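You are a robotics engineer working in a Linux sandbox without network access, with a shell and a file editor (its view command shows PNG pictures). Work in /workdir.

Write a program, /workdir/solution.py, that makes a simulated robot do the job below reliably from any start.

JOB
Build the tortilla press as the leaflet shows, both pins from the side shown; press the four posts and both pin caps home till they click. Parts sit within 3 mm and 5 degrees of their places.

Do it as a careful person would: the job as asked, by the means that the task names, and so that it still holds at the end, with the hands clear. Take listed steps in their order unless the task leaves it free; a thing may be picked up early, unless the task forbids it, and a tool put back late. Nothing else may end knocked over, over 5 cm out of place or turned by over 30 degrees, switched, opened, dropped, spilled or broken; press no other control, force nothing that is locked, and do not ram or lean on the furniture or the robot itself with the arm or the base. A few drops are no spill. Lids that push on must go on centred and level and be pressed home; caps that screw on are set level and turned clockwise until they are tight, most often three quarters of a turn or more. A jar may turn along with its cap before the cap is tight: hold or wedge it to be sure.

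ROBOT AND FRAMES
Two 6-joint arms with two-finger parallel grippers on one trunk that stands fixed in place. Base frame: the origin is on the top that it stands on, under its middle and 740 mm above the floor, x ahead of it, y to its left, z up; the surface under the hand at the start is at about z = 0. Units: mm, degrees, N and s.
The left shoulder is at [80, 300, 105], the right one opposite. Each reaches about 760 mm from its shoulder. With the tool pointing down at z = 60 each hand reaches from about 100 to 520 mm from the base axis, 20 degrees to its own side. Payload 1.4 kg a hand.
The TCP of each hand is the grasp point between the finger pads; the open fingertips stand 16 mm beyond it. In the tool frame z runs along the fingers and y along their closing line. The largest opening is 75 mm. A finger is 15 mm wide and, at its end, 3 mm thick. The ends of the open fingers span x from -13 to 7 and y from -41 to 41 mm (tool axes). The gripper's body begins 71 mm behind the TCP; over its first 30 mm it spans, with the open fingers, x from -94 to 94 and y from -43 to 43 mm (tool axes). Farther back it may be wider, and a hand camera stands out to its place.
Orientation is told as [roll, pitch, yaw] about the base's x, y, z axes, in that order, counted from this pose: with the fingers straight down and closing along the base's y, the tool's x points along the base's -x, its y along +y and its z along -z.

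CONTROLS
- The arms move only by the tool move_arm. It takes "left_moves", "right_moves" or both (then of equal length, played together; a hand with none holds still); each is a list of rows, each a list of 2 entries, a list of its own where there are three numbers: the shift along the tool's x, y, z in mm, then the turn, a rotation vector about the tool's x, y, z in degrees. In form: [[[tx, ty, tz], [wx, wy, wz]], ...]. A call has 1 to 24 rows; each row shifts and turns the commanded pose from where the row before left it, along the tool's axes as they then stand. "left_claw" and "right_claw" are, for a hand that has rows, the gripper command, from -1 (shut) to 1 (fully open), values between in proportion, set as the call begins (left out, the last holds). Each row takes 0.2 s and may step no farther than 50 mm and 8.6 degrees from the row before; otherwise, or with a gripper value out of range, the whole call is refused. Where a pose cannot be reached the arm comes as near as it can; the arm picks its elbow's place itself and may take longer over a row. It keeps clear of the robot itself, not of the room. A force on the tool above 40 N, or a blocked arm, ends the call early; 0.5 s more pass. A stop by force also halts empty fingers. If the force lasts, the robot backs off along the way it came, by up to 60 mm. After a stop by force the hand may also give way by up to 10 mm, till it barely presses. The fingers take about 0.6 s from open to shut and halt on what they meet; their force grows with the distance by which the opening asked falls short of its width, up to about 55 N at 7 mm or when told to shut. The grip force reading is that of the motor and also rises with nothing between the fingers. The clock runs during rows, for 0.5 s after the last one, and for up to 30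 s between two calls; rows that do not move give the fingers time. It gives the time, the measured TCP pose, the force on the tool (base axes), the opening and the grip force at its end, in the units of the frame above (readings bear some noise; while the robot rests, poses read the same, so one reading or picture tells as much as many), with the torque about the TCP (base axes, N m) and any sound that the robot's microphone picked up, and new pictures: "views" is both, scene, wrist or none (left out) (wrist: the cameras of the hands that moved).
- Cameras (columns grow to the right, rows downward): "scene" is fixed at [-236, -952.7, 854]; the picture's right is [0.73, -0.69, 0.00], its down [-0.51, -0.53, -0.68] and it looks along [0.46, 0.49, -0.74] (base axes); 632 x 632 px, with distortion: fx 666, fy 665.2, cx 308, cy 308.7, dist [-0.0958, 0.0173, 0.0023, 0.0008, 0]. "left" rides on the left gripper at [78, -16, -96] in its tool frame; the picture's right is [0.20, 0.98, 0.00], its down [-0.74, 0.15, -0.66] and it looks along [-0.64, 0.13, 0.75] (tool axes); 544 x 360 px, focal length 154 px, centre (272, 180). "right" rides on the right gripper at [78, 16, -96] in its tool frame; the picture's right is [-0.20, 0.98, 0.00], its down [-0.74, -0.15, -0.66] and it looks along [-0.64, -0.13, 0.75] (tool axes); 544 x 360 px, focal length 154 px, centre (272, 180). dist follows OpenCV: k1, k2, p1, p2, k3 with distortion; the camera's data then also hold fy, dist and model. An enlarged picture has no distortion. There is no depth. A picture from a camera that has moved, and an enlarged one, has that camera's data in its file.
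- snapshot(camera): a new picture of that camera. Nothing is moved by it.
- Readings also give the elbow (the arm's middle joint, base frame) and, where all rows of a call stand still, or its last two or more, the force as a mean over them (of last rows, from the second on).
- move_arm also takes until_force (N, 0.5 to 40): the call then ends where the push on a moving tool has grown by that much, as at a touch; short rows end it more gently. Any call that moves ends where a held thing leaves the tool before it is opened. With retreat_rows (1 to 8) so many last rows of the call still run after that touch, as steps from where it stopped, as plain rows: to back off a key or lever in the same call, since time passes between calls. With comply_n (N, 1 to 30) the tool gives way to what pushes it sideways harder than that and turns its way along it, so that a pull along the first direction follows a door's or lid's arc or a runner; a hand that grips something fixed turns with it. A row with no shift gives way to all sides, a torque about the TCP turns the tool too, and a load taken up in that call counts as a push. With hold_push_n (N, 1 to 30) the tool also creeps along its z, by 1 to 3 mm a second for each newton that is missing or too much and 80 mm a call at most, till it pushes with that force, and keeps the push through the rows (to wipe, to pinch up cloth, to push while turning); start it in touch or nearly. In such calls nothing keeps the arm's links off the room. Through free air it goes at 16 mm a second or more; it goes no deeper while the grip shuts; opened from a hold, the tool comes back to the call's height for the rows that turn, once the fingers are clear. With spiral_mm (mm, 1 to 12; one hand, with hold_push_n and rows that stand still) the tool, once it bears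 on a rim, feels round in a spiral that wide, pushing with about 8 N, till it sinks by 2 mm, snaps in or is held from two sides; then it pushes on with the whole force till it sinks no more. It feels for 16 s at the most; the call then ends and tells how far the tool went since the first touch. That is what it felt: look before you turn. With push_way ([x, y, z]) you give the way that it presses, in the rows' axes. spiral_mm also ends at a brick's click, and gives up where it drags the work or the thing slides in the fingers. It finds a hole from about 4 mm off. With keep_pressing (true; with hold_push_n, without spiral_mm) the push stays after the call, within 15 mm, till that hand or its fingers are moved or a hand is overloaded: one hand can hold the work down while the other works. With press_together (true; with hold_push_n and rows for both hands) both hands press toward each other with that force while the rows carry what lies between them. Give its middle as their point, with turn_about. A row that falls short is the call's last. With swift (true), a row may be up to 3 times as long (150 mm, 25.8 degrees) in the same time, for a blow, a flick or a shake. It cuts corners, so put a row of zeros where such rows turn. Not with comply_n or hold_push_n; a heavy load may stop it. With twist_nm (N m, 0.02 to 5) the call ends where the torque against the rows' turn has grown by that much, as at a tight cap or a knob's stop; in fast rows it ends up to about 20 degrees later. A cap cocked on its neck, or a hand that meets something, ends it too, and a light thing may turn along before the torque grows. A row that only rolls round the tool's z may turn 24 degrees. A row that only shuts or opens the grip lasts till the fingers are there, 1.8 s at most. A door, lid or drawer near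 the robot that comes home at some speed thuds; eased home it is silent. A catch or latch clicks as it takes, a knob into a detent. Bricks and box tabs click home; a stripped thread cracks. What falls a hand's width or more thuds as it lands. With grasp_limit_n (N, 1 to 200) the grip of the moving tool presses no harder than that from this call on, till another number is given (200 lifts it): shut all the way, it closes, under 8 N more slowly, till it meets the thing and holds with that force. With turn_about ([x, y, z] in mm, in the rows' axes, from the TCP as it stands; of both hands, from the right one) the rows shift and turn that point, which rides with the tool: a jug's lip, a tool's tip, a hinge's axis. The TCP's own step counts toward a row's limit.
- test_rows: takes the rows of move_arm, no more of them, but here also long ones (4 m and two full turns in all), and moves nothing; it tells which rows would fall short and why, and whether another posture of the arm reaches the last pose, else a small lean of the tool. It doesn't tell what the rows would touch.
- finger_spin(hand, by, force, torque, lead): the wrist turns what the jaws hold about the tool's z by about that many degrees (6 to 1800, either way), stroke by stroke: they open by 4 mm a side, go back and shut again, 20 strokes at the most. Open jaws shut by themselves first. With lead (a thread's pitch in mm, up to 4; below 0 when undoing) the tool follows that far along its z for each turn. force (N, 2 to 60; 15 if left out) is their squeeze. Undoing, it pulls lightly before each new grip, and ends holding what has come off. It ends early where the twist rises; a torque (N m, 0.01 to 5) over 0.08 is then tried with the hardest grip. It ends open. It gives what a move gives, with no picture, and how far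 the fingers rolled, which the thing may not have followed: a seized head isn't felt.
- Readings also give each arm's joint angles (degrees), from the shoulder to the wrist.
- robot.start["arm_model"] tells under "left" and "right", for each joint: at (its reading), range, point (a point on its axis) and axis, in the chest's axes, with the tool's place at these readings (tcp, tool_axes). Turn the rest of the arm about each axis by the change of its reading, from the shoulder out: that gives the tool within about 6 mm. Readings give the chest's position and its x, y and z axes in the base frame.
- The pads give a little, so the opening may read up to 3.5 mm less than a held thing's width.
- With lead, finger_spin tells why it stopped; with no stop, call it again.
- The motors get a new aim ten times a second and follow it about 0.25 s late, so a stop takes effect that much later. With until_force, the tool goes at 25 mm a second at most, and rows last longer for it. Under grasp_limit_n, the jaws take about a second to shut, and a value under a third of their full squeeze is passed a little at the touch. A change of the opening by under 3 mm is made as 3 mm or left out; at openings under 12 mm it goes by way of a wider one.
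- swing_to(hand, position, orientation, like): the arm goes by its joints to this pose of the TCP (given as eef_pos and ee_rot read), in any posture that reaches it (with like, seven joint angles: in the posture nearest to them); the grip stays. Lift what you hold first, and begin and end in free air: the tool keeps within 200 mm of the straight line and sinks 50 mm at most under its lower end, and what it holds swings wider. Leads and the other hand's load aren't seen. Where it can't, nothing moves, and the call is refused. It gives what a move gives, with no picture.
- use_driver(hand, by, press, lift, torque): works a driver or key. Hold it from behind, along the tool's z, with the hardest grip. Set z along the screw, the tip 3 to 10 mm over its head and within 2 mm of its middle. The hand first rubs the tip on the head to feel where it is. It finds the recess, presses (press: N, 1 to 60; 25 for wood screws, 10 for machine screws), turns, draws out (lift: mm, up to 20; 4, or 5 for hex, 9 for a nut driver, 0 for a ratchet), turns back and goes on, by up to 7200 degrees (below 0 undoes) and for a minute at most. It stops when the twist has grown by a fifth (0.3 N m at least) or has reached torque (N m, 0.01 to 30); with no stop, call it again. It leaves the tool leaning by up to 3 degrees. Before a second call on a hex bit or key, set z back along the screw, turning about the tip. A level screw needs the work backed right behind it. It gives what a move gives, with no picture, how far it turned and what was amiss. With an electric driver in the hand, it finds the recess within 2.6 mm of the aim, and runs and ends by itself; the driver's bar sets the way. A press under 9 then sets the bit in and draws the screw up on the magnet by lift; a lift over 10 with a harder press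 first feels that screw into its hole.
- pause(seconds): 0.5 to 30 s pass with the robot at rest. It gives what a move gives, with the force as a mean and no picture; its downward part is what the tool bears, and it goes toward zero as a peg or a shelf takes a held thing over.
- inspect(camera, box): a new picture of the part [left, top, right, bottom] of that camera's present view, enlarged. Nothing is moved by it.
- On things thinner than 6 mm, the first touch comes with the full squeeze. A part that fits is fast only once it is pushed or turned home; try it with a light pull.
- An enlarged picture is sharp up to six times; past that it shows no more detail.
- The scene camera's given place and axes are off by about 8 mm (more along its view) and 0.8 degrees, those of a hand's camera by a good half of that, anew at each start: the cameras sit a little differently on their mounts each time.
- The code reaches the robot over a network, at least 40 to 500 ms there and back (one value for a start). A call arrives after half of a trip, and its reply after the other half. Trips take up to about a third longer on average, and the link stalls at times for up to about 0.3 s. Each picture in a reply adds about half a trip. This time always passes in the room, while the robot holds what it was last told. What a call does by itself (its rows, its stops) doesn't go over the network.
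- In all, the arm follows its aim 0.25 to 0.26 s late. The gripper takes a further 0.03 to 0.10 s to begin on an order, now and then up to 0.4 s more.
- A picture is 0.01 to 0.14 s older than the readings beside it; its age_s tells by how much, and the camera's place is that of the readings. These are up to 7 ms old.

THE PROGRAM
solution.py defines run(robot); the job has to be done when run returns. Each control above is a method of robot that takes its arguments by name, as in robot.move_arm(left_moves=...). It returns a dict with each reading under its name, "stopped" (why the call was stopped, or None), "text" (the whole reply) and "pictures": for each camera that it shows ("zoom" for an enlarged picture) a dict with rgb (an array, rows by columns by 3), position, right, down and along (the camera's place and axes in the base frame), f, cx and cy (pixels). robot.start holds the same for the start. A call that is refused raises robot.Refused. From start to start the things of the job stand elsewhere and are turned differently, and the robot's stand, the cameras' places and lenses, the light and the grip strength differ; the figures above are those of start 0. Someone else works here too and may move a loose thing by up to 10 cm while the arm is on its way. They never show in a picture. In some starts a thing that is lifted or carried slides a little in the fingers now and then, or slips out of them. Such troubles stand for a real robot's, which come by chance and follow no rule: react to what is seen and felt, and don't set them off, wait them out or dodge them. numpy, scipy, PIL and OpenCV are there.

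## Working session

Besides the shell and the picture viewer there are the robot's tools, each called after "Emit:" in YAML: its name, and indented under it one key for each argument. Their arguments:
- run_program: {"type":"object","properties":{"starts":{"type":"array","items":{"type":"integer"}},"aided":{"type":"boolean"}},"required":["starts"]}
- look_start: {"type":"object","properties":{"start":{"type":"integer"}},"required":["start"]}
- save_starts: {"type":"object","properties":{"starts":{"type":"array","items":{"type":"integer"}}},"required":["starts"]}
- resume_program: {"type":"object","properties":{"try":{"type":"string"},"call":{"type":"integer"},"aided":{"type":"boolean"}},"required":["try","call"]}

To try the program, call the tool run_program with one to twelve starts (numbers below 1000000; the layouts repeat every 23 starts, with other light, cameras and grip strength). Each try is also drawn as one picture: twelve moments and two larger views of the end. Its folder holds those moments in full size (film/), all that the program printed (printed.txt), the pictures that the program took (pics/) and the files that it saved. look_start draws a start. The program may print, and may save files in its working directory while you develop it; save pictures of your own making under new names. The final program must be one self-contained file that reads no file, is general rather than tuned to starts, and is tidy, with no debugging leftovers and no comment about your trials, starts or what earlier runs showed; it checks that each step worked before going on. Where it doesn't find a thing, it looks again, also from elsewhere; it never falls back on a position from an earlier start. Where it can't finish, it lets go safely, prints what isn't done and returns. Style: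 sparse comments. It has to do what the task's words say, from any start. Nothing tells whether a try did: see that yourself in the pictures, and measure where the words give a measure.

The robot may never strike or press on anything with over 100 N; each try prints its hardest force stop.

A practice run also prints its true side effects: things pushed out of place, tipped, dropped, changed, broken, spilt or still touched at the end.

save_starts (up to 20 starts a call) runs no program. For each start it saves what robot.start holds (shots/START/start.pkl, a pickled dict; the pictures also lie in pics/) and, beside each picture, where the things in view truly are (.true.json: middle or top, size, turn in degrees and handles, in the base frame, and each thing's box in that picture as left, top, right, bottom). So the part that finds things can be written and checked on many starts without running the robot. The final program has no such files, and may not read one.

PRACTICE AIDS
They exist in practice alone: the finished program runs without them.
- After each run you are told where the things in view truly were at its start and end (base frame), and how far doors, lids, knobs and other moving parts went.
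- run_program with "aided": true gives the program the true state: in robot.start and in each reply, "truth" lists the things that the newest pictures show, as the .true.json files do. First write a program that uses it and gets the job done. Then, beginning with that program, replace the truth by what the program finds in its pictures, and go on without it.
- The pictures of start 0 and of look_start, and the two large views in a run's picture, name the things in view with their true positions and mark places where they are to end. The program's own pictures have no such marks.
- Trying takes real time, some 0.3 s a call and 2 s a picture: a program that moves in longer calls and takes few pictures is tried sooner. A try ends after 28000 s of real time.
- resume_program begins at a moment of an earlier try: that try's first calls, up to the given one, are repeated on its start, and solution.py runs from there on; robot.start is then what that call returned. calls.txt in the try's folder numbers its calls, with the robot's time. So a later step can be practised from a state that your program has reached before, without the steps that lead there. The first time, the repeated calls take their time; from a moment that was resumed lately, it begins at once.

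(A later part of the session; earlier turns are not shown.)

```bash
cd /workdir; cat src/d_vision.py src/e_arm.py
```

```text
class Thing:
    def __init__(self, name="", shape=None, T=None):
        self.name, self.shape, self.T, self.covariance = name, shape, T, None


class View:
    """A picture, taken by a camera that sits at mount on its carrier."""
    BINS, GAMMA = 12, 1.8
    TONES = np.float32([[0.33, 1.4, 0], [0.34, -1.4, 1.4], [0.33, 0, -1.4]])

    def __init__(self, picture, carrier, mount, screens=()):
        self.rgb, self.f = picture["rgb"], picture["f"]
        self.centre = np.array([picture["cx"], picture["cy"]]) - 0.5
        self.size = np.array(self.rgb.shape[1::-1])
        self.carrier, self.mount, self.screens = carrier, mount, list(screens)
        light = cv2.GaussianBlur((self.rgb.astype(np.float32) + 25) ** self.GAMMA, (0, 0), 0.8)
        self.slopes = [cv2.Scharr(light, cv2.CV_32F, *d, scale=1 / 32 / self.GAMMA) for d in ((1, 0), (0, 1))]
        self.light = light
        self.grain = max(0.006, 2.2 * float(np.median(np.linalg.norm(self.slopes[0][::3, ::3] / light[::3, ::3] @ self.TONES, axis=2))))
        self.distances = None

    @property
    def T(self):
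        return self.carrier.T @ self.mount

    def pixels(self, C):
        return self.f * C[..., :2] / np.maximum(C[..., 2:], 1.0) + self.centre

    def project(self, P):
        return self.pixels(apply(inv(self.T), P))

    def inside(self, uv, border=2):
        return ((uv >= border) & (uv <= self.size - 1 - border)).all(-1)

    def hidden(self, P, screens):
        out, eye = np.zeros(len(P), bool), self.T[:3, 3]
        for thing, margin in screens:
            back = inv(thing.T)
            e, Q = apply(back, eye), apply(back, P)
            rays = (Q - e) / np.linalg.norm(Q - e, axis=1, keepdims=True)
            for solid in thing.shape.solids:
                c = solid.centre - e
                near = ~out & (c @ c - np.maximum(rays @ c, 0) ** 2 < (solid.radius + 2 * abs(margin)) ** 2)
                if near.any() and solid.distance(e) > margin + 12:
                    out[near] = solid.hides(e, Q[near], margin)
        return out

    def shows(self, P, but=None):
        return self.inside(self.project(P)) & ~self.hidden(P, [(t, m) for t, m in self.screens if t is not but])

    def samples(self, thing, spacing=4.0, in_full=False):
        """Points, directions and weights of the thing's edges that show, or would if nothing cut them off."""
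        rel = inv(self.T) @ thing.T
        P, D, W = thing.shape.outline(inv(rel)[:3, 3])
        C = apply(rel, P)
        uv = self.pixels(C)
        step = np.linalg.norm(self.pixels(apply(rel, P + Shape.STEP * D)) - uv, axis=1)
        step = np.where((self.inside(uv, 3) | in_full) & (C[:, 2] > 20), step, 0)
        keep = np.flatnonzero(np.diff(np.cumsum(step) // spacing, prepend=0))
        screens = [(t, m) for t, m in self.screens if t is not thing and not in_full] + [(thing, -0.1)]
        keep = keep[~self.hidden(apply(thing.T, P[keep]), screens)]
        return P[keep], D[keep], W[keep]

    def edge_distances(self):
        """For each direction, how many half pixels every pixel is from an edge that runs that way."""
        if self.distances is None:
            gx, gy = (cv2.transform(g / self.light, self.TONES.T) for g in self.slopes)
            xx, yy, xy = (np.einsum("ijk,ijk->ij", a, b) for a, b in ((gx, gx), (gy, gy), (gx, gy)))
            size = np.sqrt(np.hypot(xx - yy, 2 * xy)) * 20 / self.grain
            angle = 0.5 * np.arctan2(cv2.blur(2 * xy, (3, 3)), cv2.blur(xx - yy, (3, 3)))
            edge = cv2.Canny(np.int16(size * np.cos(angle)), np.int16(size * np.sin(angle)), 35, 70, L2gradient=True) > 0
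            turn = angle[edge] * self.BINS / np.pi + self.BINS / 2
            self.distances = np.ones((self.BINS, *edge.shape), np.uint8)
            for k, plane in enumerate(self.distances):
                plane[edge] = np.abs((turn - k + self.BINS / 2) % self.BINS - self.BINS / 2) > 1.15
                plane[:] = np.minimum(2 * cv2.distanceTransform(plane, cv2.DIST_L2, 3) + 0.5, 255)
        return self.distances

    def agreement(self, samples, poses, tolerance):
        """How well the sampled edges meet the picture's, for each of many poses."""
        P, D, W = samples
        rel = np.float32(inv(self.T) @ poses)
        turn = rel[:, :3, :3].transpose(0, 2, 1)
        C = np.float32(P) @ turn + rel[:, None, :3, 3]
        uv = self.pixels(C)
        d = self.pixels(C + np.float32(D) @ turn) - uv
        k = np.rint(np.arctan2(d[..., 1], d[..., 0]) * self.BINS / np.pi).astype(int) % self.BINS
        at = np.clip(np.rint(uv), 0, self.size - 1).astype(int)
        gap = self.edge_distances()[k, at[..., 1], at[..., 0]] / np.float32(2 * tolerance)
        return np.where(self.inside(uv), 1 / (1 + gap ** 2), 0.25) @ W / max(W.sum(), 1e-9)

    def crossings(self, uv, normal, reach):
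        """Offsets and strengths of the edges met along each normal."""
        s = np.arange(-reach - 1, reach + 2, dtype=np.float32)
        tangent = normal[:, ::-1] * (-1, 1)
        lines = [np.float32(uv[:, None] + s[:, None] * normal[:, None] + k * tangent[:, None]) for k in (-1.5, 0, 1.5)]
        gx, gy, light = (sum(cv2.remap(m, at, None, cv2.INTER_LINEAR, None, cv2.BORDER_REPLICATE) for at in lines) for m in (*self.slopes, self.light))
        across, along = (gx * d[:, :1, None] + gy * d[:, 1:, None] for d in np.float32([normal, tangent]))
        g, contrast, skew = (np.linalg.norm(v @ self.TONES, axis=2) for v in (across, across / light, along / light))
        a, b, c = g[:, :-2], g[:, 1:-1], g[:, 2:]
        clean = np.maximum(contrast - 1.5 * skew - 0.3 * self.grain, 0)[:, 1:-1] * ((b > a) & (b >= c))
        offset = s[1:-1] + np.clip((c - a) / np.maximum(4 * b - 2 * a - 2 * c, 1e-9), -0.5, 0.5)
        return offset, clean ** 2 / (clean ** 2 + 0.035 * clean + self.grain ** 2)


def nudges(V):
    T = np.tile(np.eye(4), (len(V), 1, 1))
    T[:, :3, :3], T[:, :3, 3] = Rotation.from_rotvec(V[:, 3:], degrees=True).as_matrix(), V[:, :3]
    return T


def nudge(v):
    return pose(rot(v[3:]), v[:3])


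def twist(T):
    return np.concatenate([T[:3, 3], rotvec(T[:3, :3])])


def adjoint(T):
    A = np.zeros((6, 6))
    A[:3, :3] = A[3:, 3:] = T[:3, :3]
    A[:3, 3:] = np.radians(np.cross(T[:3, 3], T[:3, :3].T).T)
    return A


def search(view, thing, spreads, count=1500):
    """The best pose of the thing within the spreads, each a frame and six deviations in it."""
    samples = view.samples(thing)
    if len(samples[0]) < 8:
        return thing.T
    samples = [a[::1 + len(a) // 110] for a in samples]
    rng = np.random.default_rng(0)

    def poses(U):
        T = thing.T
        for i, (F, sigma) in enumerate(spreads):
            T = F @ nudges(U[:, 6 * i:6 * i + 6] @ root_of(sigma).T) @ inv(F) @ T
        return T

    U = rng.normal(size=(2 * count, 6 * len(spreads)))
    moved = [view.project(apply(T, samples[0])) - view.project(apply(thing.T, samples[0])) for T in poses(U[:20])]
    scatter = np.median(np.linalg.norm(moved, axis=2))
    U *= rng.uniform(0.2, 1.4, (len(U), 1))
    for scale in (0.4, 0.25, 0.14, 0.08, 0.04):
        score = view.agreement(samples, poses(U), max(1.5, 0.5 * scale * scatter)) - 0.004 * (U ** 2).sum(1)
        best = U[np.argsort(-score)[:30]]
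        U = np.vstack([best, np.repeat(best, count // 30, 0) + scale * rng.normal(size=(count // 30 * 30, U.shape[1]))])
    return poses(best[:1])[0]


def root_of(sigma):
    return np.diag(np.asarray(sigma, float)) if np.ndim(sigma) == 1 else sigma


class Tie:
    """Holds b where it now is on a (None: in the room), within six deviations in the frame F."""

    def __init__(self, a, b, F, sigma):
        self.a, self.b, self.stiffness = a or Thing(T=np.eye(4)), b, np.linalg.inv(root_of(sigma))
        self.on_a, self.on_b = inv(self.a.T) @ F, inv(b.T) @ F

    def strain(self):
        return self.stiffness @ twist(inv(self.a.T @ self.on_a) @ self.b.T @ self.on_b)

    def rows(self):
        a, b = (self.stiffness @ adjoint(inv(F)) for F in (self.on_a, self.on_b))
        return -self.strain(), [(self.a, -a), (self.b, b)]


def edge_rows(view, thing, samples, width):
    P, D, W = samples
    rel = inv(view.T) @ thing.T
    C = apply(rel, P)
    depth = np.maximum(C[:, 2], 10)
    uv = view.pixels(C)
    d = view.pixels(apply(rel, P + 0.1 * D)) - uv
    normal = d[:, ::-1] * (1, -1) / np.maximum(np.linalg.norm(d, axis=1, keepdims=True), 1e-9)
    width = np.hypot(width, 0.18 * view.f / depth)
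    offset, strength = view.crossings(uv, normal, int(2.5 * np.median(width)) + 1)
    like = strength * np.exp(-0.5 * (offset / width[:, None]) ** 2)
    pick = like.argmax(1)[:, None]
    miss, like = np.take_along_axis(offset, pick, 1)[:, 0], like.max(1)
    trust = like / (like + 0.08)
    G = np.column_stack([normal, -(normal * C[:, :2]).sum(1) / depth]) * (view.f / depth)[:, None] @ rel[:3, :3]
    scale = np.sqrt(W * trust * (0.3 + like)) / (2 * width)
    J = np.hstack([G, np.radians(np.cross(P, G))]) * scale[:, None]
    r = miss * scale
    # Outlines may all look a little too wide or too narrow, which must not be taken for distance.
    swell = 0.2 * view.f / depth * scale * np.sign(((uv - uv.mean(0)) * normal).sum(1))
    damp = (1 - (1 + swell @ swell) ** -0.5) / (swell @ swell + 1e-9)
    r, J = r - damp * swell * (swell @ r), J - damp * np.outer(swell, swell @ J)
    return r, [(thing, J), (view.carrier, -J @ adjoint(inv(thing.T) @ view.carrier.T))], trust * 1.08, miss


def fit(sights, free, ties, width=6.0):
    """Moves the free things till their edges meet the pictures'; gives each sight's share and count of edges met."""
    index = {id(t): 6 * i for i, t in enumerate(free)}
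    widths = np.geomspace(width, 0.8, max(2, int(np.log2(width / 0.8) * 1.3) + 1))
    for stage, w in enumerate(widths):
        if stage % 2 == 0 or w == widths[-1]:
            samples = [view.samples(thing) for view, thing in sights]
        for _ in range(3):
            blocks, quality = [tie.rows() for tie in ties], []
            for (view, thing), s in zip(sights, samples):
                quality.append((0.0, 0))
                if len(s[0]) >= 4:
                    r, terms, trust, _ = edge_rows(view, thing, s, w)
                    blocks.append((r, terms))
                    quality[-1] = (float(trust @ s[2] / s[2].sum()), int(trust.sum()))
            H, g = 1e-4 * np.eye(6 * len(free)), np.zeros(6 * len(free))
            for r, terms in blocks:
                J = np.zeros((len(r), len(g)))
                for t, part in terms:
                    if id(t) in index:
                        J[:, index[id(t)]:index[id(t)] + 6] += part
                H += J.T @ J
                g += J.T @ r
            for t, v in zip(free, np.linalg.solve(H, g).reshape(-1, 6)):
                t.T = t.T @ nudge(v)
    covariance = np.linalg.inv(H)
    for i, t in enumerate(free):
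        t.covariance = covariance[6 * i:6 * i + 6, 6 * i:6 * i + 6]
    return quality


def camera_pose(picture):
    axes = np.column_stack([picture["right"], picture["down"], picture["along"]])
    return pose(Rotation.from_matrix(axes).as_matrix(), picture["position"])


class Trouble(Exception):
    """A step went wrong and may be tried again."""


class Arm:
    """Moves a hand in true poses; a filter learns from the pictures how these differ from the readings."""
    LASTING = [1.5, 1.5, 1.5, 2.5, 2.5, 2.5, 10, 10, 3, 0.25, 0.3, 0.7, 0.8]
    PASSING = np.array([0.3, 0.25, 0.3, 0.4, 0.4, 0.4])
    PLAY = np.array([0.12, 0.03, 0.04, 0.1, 0.1, 0.1])
    STIFFNESS = np.array([6, 6, 6, 0.26, 0.24, 0.24])
    LIMB_BALLS = 15

    def __init__(self, cell, side):
        start = cell.robot.start
        self.cell, self.side, self.sign = cell, side, 1 if side == "left" else -1
        self.chain = Chain(start["arm_model"][side], np.array(start["chest position"]))
        self.errors = np.zeros(19)
        self.doubt = np.diag(np.concatenate([self.LASTING, self.PASSING]) ** 2)
        self.hand, self.limbs = Thing(side + " hand"), Thing(side + " arm", T=np.eye(4))
        self.held = self.grip = self.first_grip = self.width = self.q = self.gap = None
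        self.take_readings(start)
        self.aim = self.read
        self.mount = inv(self.read) @ camera_pose(cell.picture(side))
        self.camera_y = -16 * self.sign

    def take_readings(self, reply):
        R = Rotation.from_euler("xyz", reply[self.side + "_ee_rot"], degrees=True).as_matrix() @ DOWN
        self.read = pose(R, reply[self.side + "_eef_pos"])
        self.force = np.array(reply[self.side + "_force"])
        q, gap = self.chain.joints(self.read), reply[self.side + "_finger_gap"]
        travel = 0 if self.q is None else np.linalg.norm(q - self.q)
        if travel > 0.25:
            keep = np.concatenate([np.ones(13), np.exp(-travel / 120 - (self.PLAY / self.PASSING) ** 2 / 2)])
            self.errors *= keep
            self.doubt *= np.outer(keep, keep)
            self.doubt[13:, 13:] += np.diag((1 - keep[13:] ** 2) * self.PASSING ** 2)
        if self.gap is None or abs(gap - self.gap) > 0.15:
            self.gap, self.hand.shape = gap, gripper_shape(max(gap, 0))
        self.q = q
        self.set_hand(self.true_pose(q, self.errors))

    def set_hand(self, T):
        self.hand.T = T
        if self.held:
            self.held.T = T @ self.grip

    def joint_errors(self, q, errors):
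        lever = np.cumsum((np.sin(np.radians(np.cumsum(q[1:4]) - [0, self.chain.bend, 0])) * [2.6, 2.5, 1.3])[::-1])[::-1]
        sideways = np.sin(np.radians(q[4])) * np.cos(np.radians(q[1:4].sum()))
        return errors[:6] + errors[13:] + np.concatenate([[0], errors[9:13] * [lever[0] - 3, lever[1] - 2, lever[2], sideways], [0]])

    def true_pose(self, q, errors):
        return shift(*errors[6:9]) @ self.chain.tool(q + self.joint_errors(q, errors))

    def joints_for(self, T):
        true = self.chain.joints(shift(*-self.errors[6:9]) @ T)
        return true - self.joint_errors(true - self.errors[:6], self.errors)

    def rough_joints(self, T):
        return self.chain.joints(shift(*-self.errors[6:9]) @ T) - self.errors[:6]

    def sensitivity(self):
        back = inv(self.true_pose(self.q, self.errors))
        return np.column_stack([10 * twist(back @ self.true_pose(self.q, self.errors + 0.1 * d)) for d in np.eye(19)])

    def spread(self):
        J = self.sensitivity()
        return np.linalg.cholesky(J @ self.doubt @ J.T + 1e-4 * np.eye(6))

    def loosen(self, times):
        self.doubt[13:, 13:] += np.diag((times * self.PASSING) ** 2)

    def learn(self):
        """Takes in the hand's pose as just fitted."""
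        J, seen = self.sensitivity(), self.hand.T
        if self.held:
            self.grip = inv(seen) @ self.held.T
            distance, angle = apart(inv(self.grip) @ Cell.PAD, inv(self.first_grip) @ Cell.PAD)
            if distance > 3.5 or angle > 4:
                self.first_grip = self.grip
        S = J @ self.doubt @ J.T + 1e-4 * np.eye(6)
        K = self.doubt @ J.T @ np.linalg.inv(S)
        for _ in range(2):
            self.errors = self.errors + K @ twist(inv(self.true_pose(self.q, self.errors)) @ seen)
        self.doubt = self.doubt - K @ (S - self.hand.covariance) @ K.T
        self.loosen(0.1)
        self.set_hand(self.true_pose(self.q, self.errors))

    def bones(self, q):
        """Shoulder, elbow, the knee of the forearm, wrist, and the wrist's last motor."""
        q = q + self.errors[:6]
        b, swing = self.chain.bones(q) + self.errors[6:9], rot(Z * q[0])
        return b[0], b[1], b[1] - 55 * (swing @ rot(Y * q[1:3].sum()))[:, 0], b[2], b[3] - 45 * (swing @ rot(Y * q[1:4].sum()))[:, 0]

    def balls(self, T, gap, q):
        """Gripper and limbs as balls in the room."""
        own, (shoulder, elbow, knee, wrist, motor) = gripper_balls(int(round(gap)), self.camera_y), self.bones(q)
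        centres = np.vstack([apply(T, own[:, :3]), np.linspace(shoulder, elbow, 8)[1:], np.linspace(knee, wrist, 7), motor])
        return centres, np.concatenate([own[:, 3], [42] * 6, [55, 52, 50], [45] * 5, [40]])

    def dress(self):
        shoulder, elbow, knee, wrist, motor = self.bones(self.q)
        s = self.limbs.shape = Shape().solid(beam(shoulder * (1, 1, 0), shoulder + 30 * Z, 54))
        for a, b, radius in ((shoulder, elbow, 46), (elbow, knee, 50), (knee, wrist, 46), (wrist, motor, 44)):
            s.solid(beam(a - 36 * unit(b - a), b + 36 * unit(b - a), radius))
        s.solid(apply(self.hand.T, beam((-20, 0, -108), (98, self.camera_y * 1.2, -96), 16)))

    def rows_to(self, aims):
        rows = []
        for T in aims:
            step = twist(inv(self.aim) @ T)
            rows.append([step[:3].tolist(), step[3:].tolist()])
            self.aim = T
        return rows

    def send(self, aims, gap=None, touching=False, **options):
        """Runs through poses given as they are read."""
        if gap is not None:
            options[self.side + "_claw"] = float(np.clip(gap / 37.5 - 1, -1, 1))
        for i in range(0, len(aims), 24):
            reply = self.cell.move(**{self.side + "_moves": self.rows_to(aims[i:i + 24])}, **options)
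            if reply["stopped"]:
                break
        self.keep_track(reply, touching)
        return reply

    def keep_track(self, reply, touching):
        """The commanded pose is not told; in free air the readings scatter about it."""
        distance, angle = apart(self.aim, self.read)
        if reply["stopped"] or "out of reach" in reply["text"] or not touching and (distance > 3.5 or angle > 1.5):
            self.aim = self.read
        elif not touching:
            self.aim = between(self.aim, self.read, 0.2)

    def aim_for(self, T):
        q = self.joints_for(T)
        if self.chain.slack(q) < -3:
            raise Trouble(f"the {self.side} hand cannot reach its aim")
        return self.chain.tool(q)

    def pushing(self, T, point, force):
        """The aim that holds the soft joints in a pose while a point of the hand pushes with a force."""
        q, point = self.joints_for(T), apply(inv(T), point)
        levers = np.array([apply(self.chain.tool(q + d) - self.chain.tool(q - d), point) for d in np.eye(6)]) / np.radians(2000)
        return self.chain.tool(q + levers @ force / self.STIFFNESS)

    def lines(self, poses, pace):
        return self.steps(map(self.aim_for, poses), pace)

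    def steps(self, ends, pace):
        aims = [self.aim]
        for end in ends:
            start, (distance, angle) = aims[-1], apart(aims[-1], end)
            aims += [between(start, end, s) for s in eased(max(distance / pace, angle / 6))]
        return aims[1:]

    def glide(self, T, pace=16, **options):
        return self.send(self.lines([T], pace), **options)

    def lift(self, height):
        q = np.clip(self.joints_for(backed(self.hand.T, height)), Chain.LOW - 2, Chain.HIGH + 2)
        self.send(self.steps([self.chain.tool(q)], 14))

    def trace(self, poses, pace):
        return self.send(self.lines(poses, pace), touching=True)

    def arrive(self, T, back):
        """Always comes in from the same side, so that the lag of the joints repeats and is made up for."""
        around = 4 * unit(np.cross(Z, T[:3, 3] - self.chain.foot))
        if self.send(self.lines([shift(*(back + around)) @ T, shift(*0.3 * back) @ T, T], 12))["stopped"]:
            raise Trouble(f"the {self.side} hand was stopped")
        self.aim = self.read

    def settle(self, T, pace=16, within=2.5):
        for _ in range(3):
            if self.glide(T, pace)["stopped"]:
                raise Trouble(f"the {self.side} hand was stopped")
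            if apart(self.hand.T, T)[0] < within:
                return
        if apart(self.hand.T, T)[0] > 5:
            raise Trouble(f"the {self.side} hand does not get to its aim")

    def wiggle(self, start, way, sides, rows, period=6):
        """Goes a way from a pose, circling by two sideways offsets that fade at the end."""
        k = np.arange(1, rows + 1)
        size, turn = np.minimum(1, np.minimum(k / 2, (rows - k) / 3)), 2 * np.pi * k / period
        offsets = np.outer(k / rows, way) + np.outer(size * np.sin(turn), sides[0]) + np.outer(size * np.cos(turn), sides[1])
        return self.send([self.aim_for(shift(*d) @ start) for d in offsets], touching=True)

    def follow(self, path, gap=None):
        path = [self.chain.joints(self.aim), *path[1:]]
        dense = np.vstack([np.linspace(a, b, 2 + int(np.abs(b - a).max() / 2)) for a, b in zip(path, path[1:])])
        poses = [self.chain.tool(q) for q in dense]
        pace = 32 if self.held else 44
        effort = [max(*np.divide(apart(A, B), (pace, 7.8)), np.abs(b - a).max() / 12) for A, B, a, b in zip(poses, poses[1:], dense, dense[1:])]
        length = np.concatenate([[0], np.cumsum(np.add(effort, 1e-6))])
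        at = length[-1] * eased(length[-1])
        return self.send([self.chain.tool(q) for q in np.column_stack([np.interp(at, length, j) for j in dense.T])], gap)

    def set_gap(self, gap):
        self.send([self.aim] * 2, gap, touching=True)


def backed(tool, height):
    """The tool's pose moved as straight up as it can be without its fingers closing in on what is between them."""
    return shift(*height * unit(Z - tool[:3, 1] * np.clip(tool[2, 1], -0.8, 0.8))) @ tool


def eased(length):
    """Fractions of a way that is so many full steps long, starting and ending gently."""
    n = 1
    while True:
        k = np.arange(n)
        steps = np.minimum(1, np.minimum(0.5 * (k + 1), 0.3 * (n - k)))
        if steps.sum() >= length:
            return np.cumsum(steps) / steps.sum()
        n += 1
```

```bash
cd /workdir; cat src/f_cell.py
```

```text
def table_grid(step):
    x, y = np.meshgrid(np.arange(-60, 760, step), np.arange(-860, 860, step))
    return np.column_stack([x.ravel(), y.ravel(), np.zeros(x.size)])


class Lost(Trouble):
    def __init__(self, thing):
        super().__init__(f"the {thing.name} is not seen where it was expected")
        self.thing = thing


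class Part(Thing):
    """A thing that rests on the table or on its parent, with the doubt about its pose (room axes)."""
    STILL = np.array([1.5, 1.5, 0.2, 0.15, 0.15, 0.6])
    PUT = np.array([2.5, 2.5, 0.3, 0.5, 0.5, 3.0])

    def __init__(self, name, shape, T=None, parent=None):
        super().__init__(name, shape, T)
        self.parent, self.doubt, self.floor, self.built = parent, self.PUT, None, False

    def middle(self):
        C = self.shape.corners()
        return apply(self.T, (C.min(0) + C.max(0)) / 2)

    def corners(self):
        return apply(self.T, self.shape.corners())

    def level(self):
        if self.floor is not None:
            up = self.T[:3, np.abs(self.T[2, :3]).argmax()]
            up, c = up * np.sign(up[2]), self.middle()
            self.T = pose(rot(unit(np.cross(up, Z)) * np.degrees(np.arccos(min(up[2], 1)))), c) @ shift(*-c) @ self.T
            self.T = shift(0, 0, self.floor - self.corners()[:, 2].min()) @ self.T


class Cell:
    """The robot, what it knows of the table, and how it looks and gets about."""
    IN_HAND = np.array([2.0, 0.4, 2.0, 1.2, 3.0, 1.0])
    PAD = shift(-0.5, 0, 9)

    def __init__(self, robot):
        self.robot, self.things, self.clicks = robot, [], 0
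        self.pictures = dict(robot.start["pictures"])
        self.arms = [Arm(self, side) for side in ("left", "right")]
        self.scene = Thing("scene camera", T=camera_pose(self.picture("scene")))
        stand = Shape().solid(beam(0 * Z, 85 * Z, 54)).solid(beam((0, 0, 60), (-180, 0, 720), 27))
        for arm in self.arms:
            foot = arm.chain.foot * (1, 1, 0)
            stand.solid(foot + corners_of((-35, -104, 30), (34, 104, 58)))
        self.stand = Thing("stand", stand, np.eye(4))
        eye, along = self.scene.T[:3, 3], self.scene.T[:3, 2]
        grid, self.rests = table_grid(30), {}
        self.keep_in_sight(grid[(np.linalg.norm(grid - eye + along * eye[2] / along[2], axis=1) < 400) & (grid[:, 0] > 60)])

    def picture(self, camera):
        if camera not in self.pictures:
            self.pictures[camera] = self.robot.snapshot(camera=camera)["pictures"][camera]
        return self.pictures[camera]

    def named(self, name):
        return [t for t in self.things if t.name == name]

    def other(self, arm):
        return self.arms[self.arms[0] is arm]

    def move(self, **call):
        reply = self.robot.move_arm(**call)
        for arm in self.arms:
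            arm.take_readings(reply)
        return self.listen(reply)

    def push(self, pushes, force):
        """Each hand holds its pose and pushes at its point along its direction."""
        ends = {arm: (arm.aim, arm.pushing(T, point, force * way)) for arm, (T, point, way) in pushes.items()}
        shares = eased(max(apart(*pair)[0] for pair in ends.values()) / 6)
        reply = self.move(**{arm.side + "_moves": arm.rows_to([between(*pair, s) for s in shares]) for arm, pair in ends.items()})
        for arm in pushes:
            arm.keep_track(reply, True)
        return reply

    def press(self, pushes):
        """Pushes harder and harder, then lets off; true if something clicked."""
        clicks = self.clicks
        for force in range(2, 51, 4):
            reply = self.push(pushes, force)
            log('  press', force, *[(twist(inv(T) @ arm.hand.T).round(1), arm.force) for arm, (T, _, _) in pushes.items()])
            if reply["stopped"] or self.clicks > clicks:
                break
        self.push(pushes, 0)
        return self.clicks > clicks

    def listen(self, reply):
        self.clicks += any("heard" in line and ("snap" in line or "click" in line) for line in reply["text"].lower().splitlines())
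        return reply

    def carry(self, thing, T, but=()):
        """Gives a thing a new pose and takes along what lies on it."""
        change, thing.T = T @ inv(thing.T), T
        for t in self.things:
            if t.parent is thing and t not in but:
                self.carry(t, change @ t.T, but)

    def screens(self, eye):
        for arm in self.arms:
            arm.dress()
        out = [(self.stand, 3)] + [(t, 0.7) for t in self.things]
        out += [(arm.hand, 0.9 if arm is eye else 3) for arm in self.arms]
        return out + [(arm.limbs, 3) for arm in self.arms if arm is not eye]

    def view(self, eye, picture):
        """eye is an arm, or None for the scene camera."""
        return View(picture, eye.hand if eye else self.scene, eye.mount if eye else np.eye(4), self.screens(eye))

    def enlarge(self, eye, box):
        reply = self.robot.inspect(camera=eye.side if eye else "scene", box=[int(v) for v in box])
        return self.listen(reply)["pictures"]["zoom"]

    def frame(self, eye, points, margin):
        """The box round some points in a camera's plain picture, that picture's size, and its pixels per mm."""
        p = self.picture(eye.side if eye else "scene")
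        size = np.array(p["rgb"].shape[1::-1])
        C = apply(inv(eye.hand.T @ eye.mount if eye else self.scene.T), points)
        depth = np.maximum(C[:, 2:], 30)
        xy = C[:, :2] / depth
        xy = xy * (1 + p.get("dist", [0])[0] * np.minimum((xy ** 2).sum(1, keepdims=True), 1))
        lo, hi = (np.clip(p["f"] * v + (p["cx"], p["cy"]), 0, size) for v in ((xy - margin / depth).min(0), (xy + margin / depth).max(0)))
        return lo, hi, size, p["f"] / np.median(depth)

    def zoom(self, eye, points, margin=10):
        lo, hi, size, _ = self.frame(eye, points, margin)
        half = size / 2 * max(1 / 6, *((hi - lo) / size))
        middle = np.clip((lo + hi) / 2, half, size - half)
        return self.view(eye, self.enlarge(eye, [*(middle - half), *(middle + half)]))

    def mosaic(self, eye, points, detail):
        """One picture of some points, put together from enlarged ones, with about so many pixels per mm."""
        lo, hi, size, plain = self.frame(eye, points, 0)
        counts = np.ceil((hi - lo + 1) / size * np.clip(0.9 * detail / plain, 1, 6)).astype(int)
        half = size / 2 * np.clip(1.06 * ((hi - lo) / counts / size).max(), 1 / 6, 1)
        middles = [np.clip(lo + (hi - lo) * (np.array(at) + 0.5) / counts, half, size - half) for at in np.ndindex(*counts)]
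        tiles = [self.enlarge(eye, [*(middle - half), *(middle + half)]) for middle in middles]
        f = np.median([t["f"] for t in tiles])
        spans = np.array([(np.array([(0, 0), size]) - (t["cx"], t["cy"])) * f / t["f"] for t in tiles])
        origin = spans[:, 0].min(0)
        rgb = np.zeros((*np.int32(spans[:, 1].max(0) - origin)[::-1], 3), np.uint8)
        for t, span in zip(tiles, spans):
            scale = f / t["f"]
            warp = np.column_stack([scale * np.eye(2), span[0] - origin + (scale - 1) / 2])
            cv2.warpAffine(np.ascontiguousarray(t["rgb"]), warp, rgb.shape[1::-1], rgb, cv2.INTER_LINEAR, cv2.BORDER_TRANSPARENT)
        return self.view(eye, dict(rgb=rgb, f=f, cx=-origin[0], cy=-origin[1]))

    def witness(self, eye, thing, focus, margin):
        """A further view with its camera fitted to the thing, or None if it shows too little of that."""
        view = self.zoom(eye, focus, margin)
        camera = view.carrier = Thing(T=view.carrier.T)
        spreads = [(shift(*thing.middle()), np.hypot(thing.doubt, (4, 4, 3, 0.4, 0.4, 0.7)))] + ([(eye.hand.T, eye.spread())] if eye else [])
        camera.T = thing.T @ inv(search(view, thing, spreads)) @ camera.T
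        share, count = fit([(view, thing)], [camera], [Tie(None, camera, *spreads[0])])[0]
        return view if share > 0.65 and count > 40 else None

    def observe(self, arm, resting, focus, margin=10, witness=None):
        """Refines the pose of a hand, of what it holds and of resting things, which lie on the first of them."""
        views = [self.zoom(arm, focus, margin + 2 * np.linalg.norm(arm.spread()[:3]))] + [witness] * bool(witness)
        for thing in resting:
            thing.level()
        everything = self.things + [view.carrier for view in views]
        before, results = [t.T for t in everything], []
        for times in (1, 2.5, 5):
            score, worst = self.match(arm, views, resting, times)
            results.append((score - 0.02 * times, worst, times, [(t.T, t.covariance) for t in everything]))
            for t, T in zip(everything, before):
                t.T = T
            if score > 0.76:
                break
        score, worst, times, state = max(results, key=lambda r: r[0])
        if score < 0.5:
            raise Lost(worst)
        for t, (T, covariance) in zip(everything, state):
            t.T, t.covariance = T, covariance
        arm.learn()
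        for thing in resting:
            thing.doubt = np.minimum(thing.doubt, Part.STILL if thing.floor is not None else 1.5)

    def match(self, arm, views, resting, times):
        root, held, cameras = resting[0], [arm.held] * bool(arm.held), [view.carrier for view in views]
        spreads = {t: (shift(*t.middle()), t.doubt * (times, times, 1, 1, 1, times)) for t in resting}
        ties = [Tie(None, root, *spreads[root]), Tie(None, arm.hand, arm.hand.T, arm.spread())]
        ties += [Tie(root, camera, spreads[root][0], (3, 3, 3, 0.5, 0.5, 0.5)) for camera in cameras[1:]]
        loose = [Tie(root, t, *spreads[t]) for t in resting[1:]]
        if held:
            loose.append(Tie(arm.hand, Thing(T=arm.hand.T @ arm.first_grip), arm.hand.T @ self.PAD, self.IN_HAND * times))
            loose[-1].b = arm.held
        T = search(views[0], root, [spreads[root], (arm.hand.T, arm.spread() * (0.8 + 0.4 * times))])
        arm.set_hand(root.T @ inv(T) @ arm.hand.T)
        was = root.T
        fit([(view, root) for view in views], [root] + cameras, ties)
        root.T, now = was, root.T
        self.carry(root, now)
        arm.set_hand(arm.hand.T)
        for thing in resting[1:]:
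            view = max(views, key=lambda v: len(v.samples(thing)[0]))
            self.carry(thing, search(view, thing, [(shift(*thing.middle()), spreads[thing][1])], 600))
        if held:
            arm.held.T = search(views[0], arm.held, [(arm.hand.T @ self.PAD, self.IN_HAND * times)], 900)
        sights = [(view, thing) for view in views for thing in resting + held]
        was = [t.T for t in resting]
        quality = fit(sights, resting + held + cameras, ties + loose, 4.0)
        for thing, T in zip(resting, was):
            thing.T, now = T, thing.T
            self.carry(thing, now, resting)
        shares = {}
        for (view, thing), (share, count) in zip(sights, quality):
            shares[thing] = max(shares.get(thing, 0), share * min(1, count / 15))
        worst = min(shares, key=shares.get)
        return shares[worst], worst

    def gaps(self, centres, radii, ignore=()):
        """How far each ball is from the table and the things on it."""
        out = centres[:, 2] - radii
        for thing in self.things + [self.stand]:
            if thing not in ignore:
                P = apply(inv(thing.T), centres)
                for solid in thing.shape.solids:
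                    if (((P - solid.centre) ** 2).sum(1) < (solid.radius + radii + 30) ** 2).any():
                        out = np.minimum(out, solid.distance(P) - radii)
        return out

    def drop(self, part):
        """How far a part can go straight down before it touches something."""
        P = apply(part.T, part.shape.edges[::10, :3])
        return next((d for d in range(0, 400, 2) if self.gaps(P - d * Z, np.zeros(len(P)), [part]).min() < 0), 0)

    def room(self, arm, T, gap, ignore=(), q=None):
        """The clearance of each ball of the arm as a multiple of what it should have."""
        q = arm.rough_joints(T) if q is None else q
        centres, radii = arm.balls(T, gap, q)
        needed = np.minimum(1.3 + 0.07 * np.linalg.norm(centres - apply(T, self.PAD[:3, 3]), axis=1), 16)
        needed[:24] = 2.0
        gaps, (shoulder, elbow) = self.gaps(centres, radii, ignore), arm.bones(q)[:2]
        P, axis = centres[:-Arm.LIMB_BALLS] - shoulder, unit(elbow - shoulder)
        own = np.linalg.norm(P - np.outer(np.maximum(P @ axis, 0), axis), axis=1) - radii[:len(P)] - 40
        gaps[:len(P)] = np.minimum(gaps[:len(P)], own)
        return gaps / needed

    @staticmethod
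    def spacing(a, b):
        return (np.linalg.norm(a[0][:, None] - b[0], axis=2) - a[1][:, None] - b[1]).min()

    def freedom(self, arm, q, gap):
        T, other = arm.true_pose(q, arm.errors), self.other(arm)
        free = self.room(arm, T, gap, [arm.held], q)
        free[:24] /= 5
        free = [free.min()]
        mine, theirs = arm.balls(T, gap, q), other.balls(other.hand.T, other.gap, other.q)
        if arm.held:
            P = np.vstack([arm.held.shape.edges[::14, :3], arm.held.shape.corners()])
            load = apply(T @ arm.grip, P), np.zeros(len(P))
            free.append(self.gaps(*load, [arm.held]).min() / 12)
            mine = np.vstack([mine[0], load[0]]), np.concatenate([mine[1], load[1]])
        return min(*free, self.spacing(mine, theirs) / 20)

    def raised(self, arm, q, up, back):
        T = arm.chain.tool(q)
        out = (T[:3, 3] - arm.chain.foot) * (1, 1, 0)
        inward = unit(out) * min(back, max(np.linalg.norm(out) - 230, 0))
        return np.clip(arm.chain.joints(shift(*(up * Z - inward)) @ T), Chain.LOW + (1, 1, 12, 1, 1, 1), Chain.HIGH - 1)

    def route(self, arm, goal, gap):
        """A way by the joints that keeps clear of everything known, or None."""
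        ends = [self.freedom(arm, q, gap) for q in (arm.q, goal)]
        best = (0.55, None)
        for up, back in ((0, 0), (30, 0), (65, 15), (60, 110), (110, 60), (120, 200), (190, 130), (200, 300)):
            path = [arm.q] + [self.raised(arm, q, up, back) for q in (arm.q, goal) if up] + [goal]
            Q = np.vstack([np.linspace(a, b, 2 + int(np.abs((b - a) * (1, 1, 1, 0.5, 0.5, 0.4)).max() / 2.5))[1:] for a, b in zip(path, path[1:])])
            least = 9
            for q in Q[:-1]:
                wanted = min(1.5, *(max(0.8 * e, 0.05) + np.abs(q - p).max() / 25 for e, p in zip(ends, (arm.q, goal))))
                least = min(least, (self.freedom(arm, q, gap) - min(0, *ends)) / wanted)
                if least < best[0]:
                    break
            if least >= 1:
                return path
            best = max(best, (least, path), key=lambda b: b[0])
        return best[1]

    def travel(self, arm, goal, gap=None):
        """Goes to a pose or to joint angles, first sending the other arm away if it is in the way."""
        goal = arm.joints_for(goal) if goal.ndim == 2 else goal
        if arm.chain.slack(goal) < -3:
            raise Trouble(f"the {arm.side} hand cannot reach its aim")
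        widest = max(arm.gap, gap or 0)
        path = self.route(arm, goal, widest)
        if path is None:
            raise Trouble(f"the {arm.side} hand finds no free way")
        if arm.follow(path, gap)["stopped"]:
            raise Trouble(f"the {arm.side} hand was stopped on its way")

    def park(self, arm):
        if np.abs(self.rests[arm] - arm.q).max() > 5:
            self.travel(arm, self.rests[arm])

    def keep_in_sight(self, points):
        """Chooses for each arm a place to wait where it hides few of the points from the scene camera."""
        eye = self.scene.T[:3, 3]
        rays = (points - eye) / np.linalg.norm(points - eye, axis=1, keepdims=True)

        def cost(arm, q):
            centres, radii = arm.balls(arm.chain.tool(q), 75, q)
            hidden = ((centres - eye) ** 2).sum(1) - (rays @ (centres - eye).T) ** 2 < (radii + 10) ** 2
            return hidden.any(1).mean() + abs(q[0]) / 1500 + q[1] / 800

        for arm in self.arms:
            choices = [np.array([swing * arm.sign, *bends, 0, 0.0]) for swing in range(55, 131, 15) for bends in ((-18, 105, 70), (0, 88, 69))]
            self.rests[arm] = min(choices, key=lambda q: cost(arm, q))

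    def overlook(self, target, distance, way=-Z, arms=None):
        """Brings one of the hands' cameras to look at a point, as nearly as it can in a given direction."""
        sight = pose(rot(-Y * 14))
        ways = [unit(way + lean * side) for lean in (0.02, 0.3, 0.6, 1.0) for side in spokes(way, 8)]
        poses = np.array([pose(np.column_stack([x, np.cross(z, x), z]), target - far * distance * z) @ inv(sight)
                          for far in (1, 0.8) for z in ways for x in spokes(z, 12)])
        choices = []
        for arm in arms or self.arms:
            q = arm.rough_joints(poses @ shift(*-arm.mount[:3, 3]))
            slack = arm.chain.slack(q)
            cost = 6 * (1 - poses[:, :3, :3] @ sight[:3, 2] @ way) + np.abs(q - arm.q).max(1) / 400 + np.maximum(15 - slack, 0) / 30
            cost += 1 - np.linalg.norm(poses[:, :3, 3] - target, axis=1) / distance
            choices += [(c, arm, joints) for c, joints in zip(cost[slack > 3], q[slack > 3])]
        for _, arm, q in sorted(choices, key=lambda c: c[0])[:150]:
            if arm.chain.tool(q)[2, 3] > 125 and self.freedom(arm, q, arm.gap) > 2 and self.route(arm, q, arm.gap):
                self.travel(arm, q)
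                return arm
        return None

    def find_fingers(self, arm):
        """Finds where the hand's camera truly sits from the outline of the fingers."""
        camera, sights = Thing(T=np.eye(4)), []
        for gap, half in ((75, 84), (24, 57)):
            if abs(arm.gap - gap) > 3:
                arm.set_gap(gap)
            p = self.picture(arm.side)
            box = [p["cx"] - half, p["cy"] - half / 1.5, p["cx"] + half, p["cy"] + half / 1.5]
            fingers = gripper_shape(arm.gap)
            fingers.solids = []
            sights.append((View(self.enlarge(arm, box), camera, arm.mount), Thing("fingers", fingers, np.eye(4))))
        spread = (arm.mount, np.array([4.5, 4.5, 8, 0.4, 0.4, 0.4]))
        tie, results = Tie(None, camera, *spread), []
        for view, fingers in sights:
            camera.T = np.eye(4)
            camera.T = inv(search(view, fingers, [spread], 3000))
            results.append((min(share for share, _ in fit(sights, [camera], [tie], 8.0)), camera.T))
        share, T = max(results, key=lambda r: r[0])
        if share > 0.7:
            arm.mount = T @ arm.mount
        return share > 0.7
```

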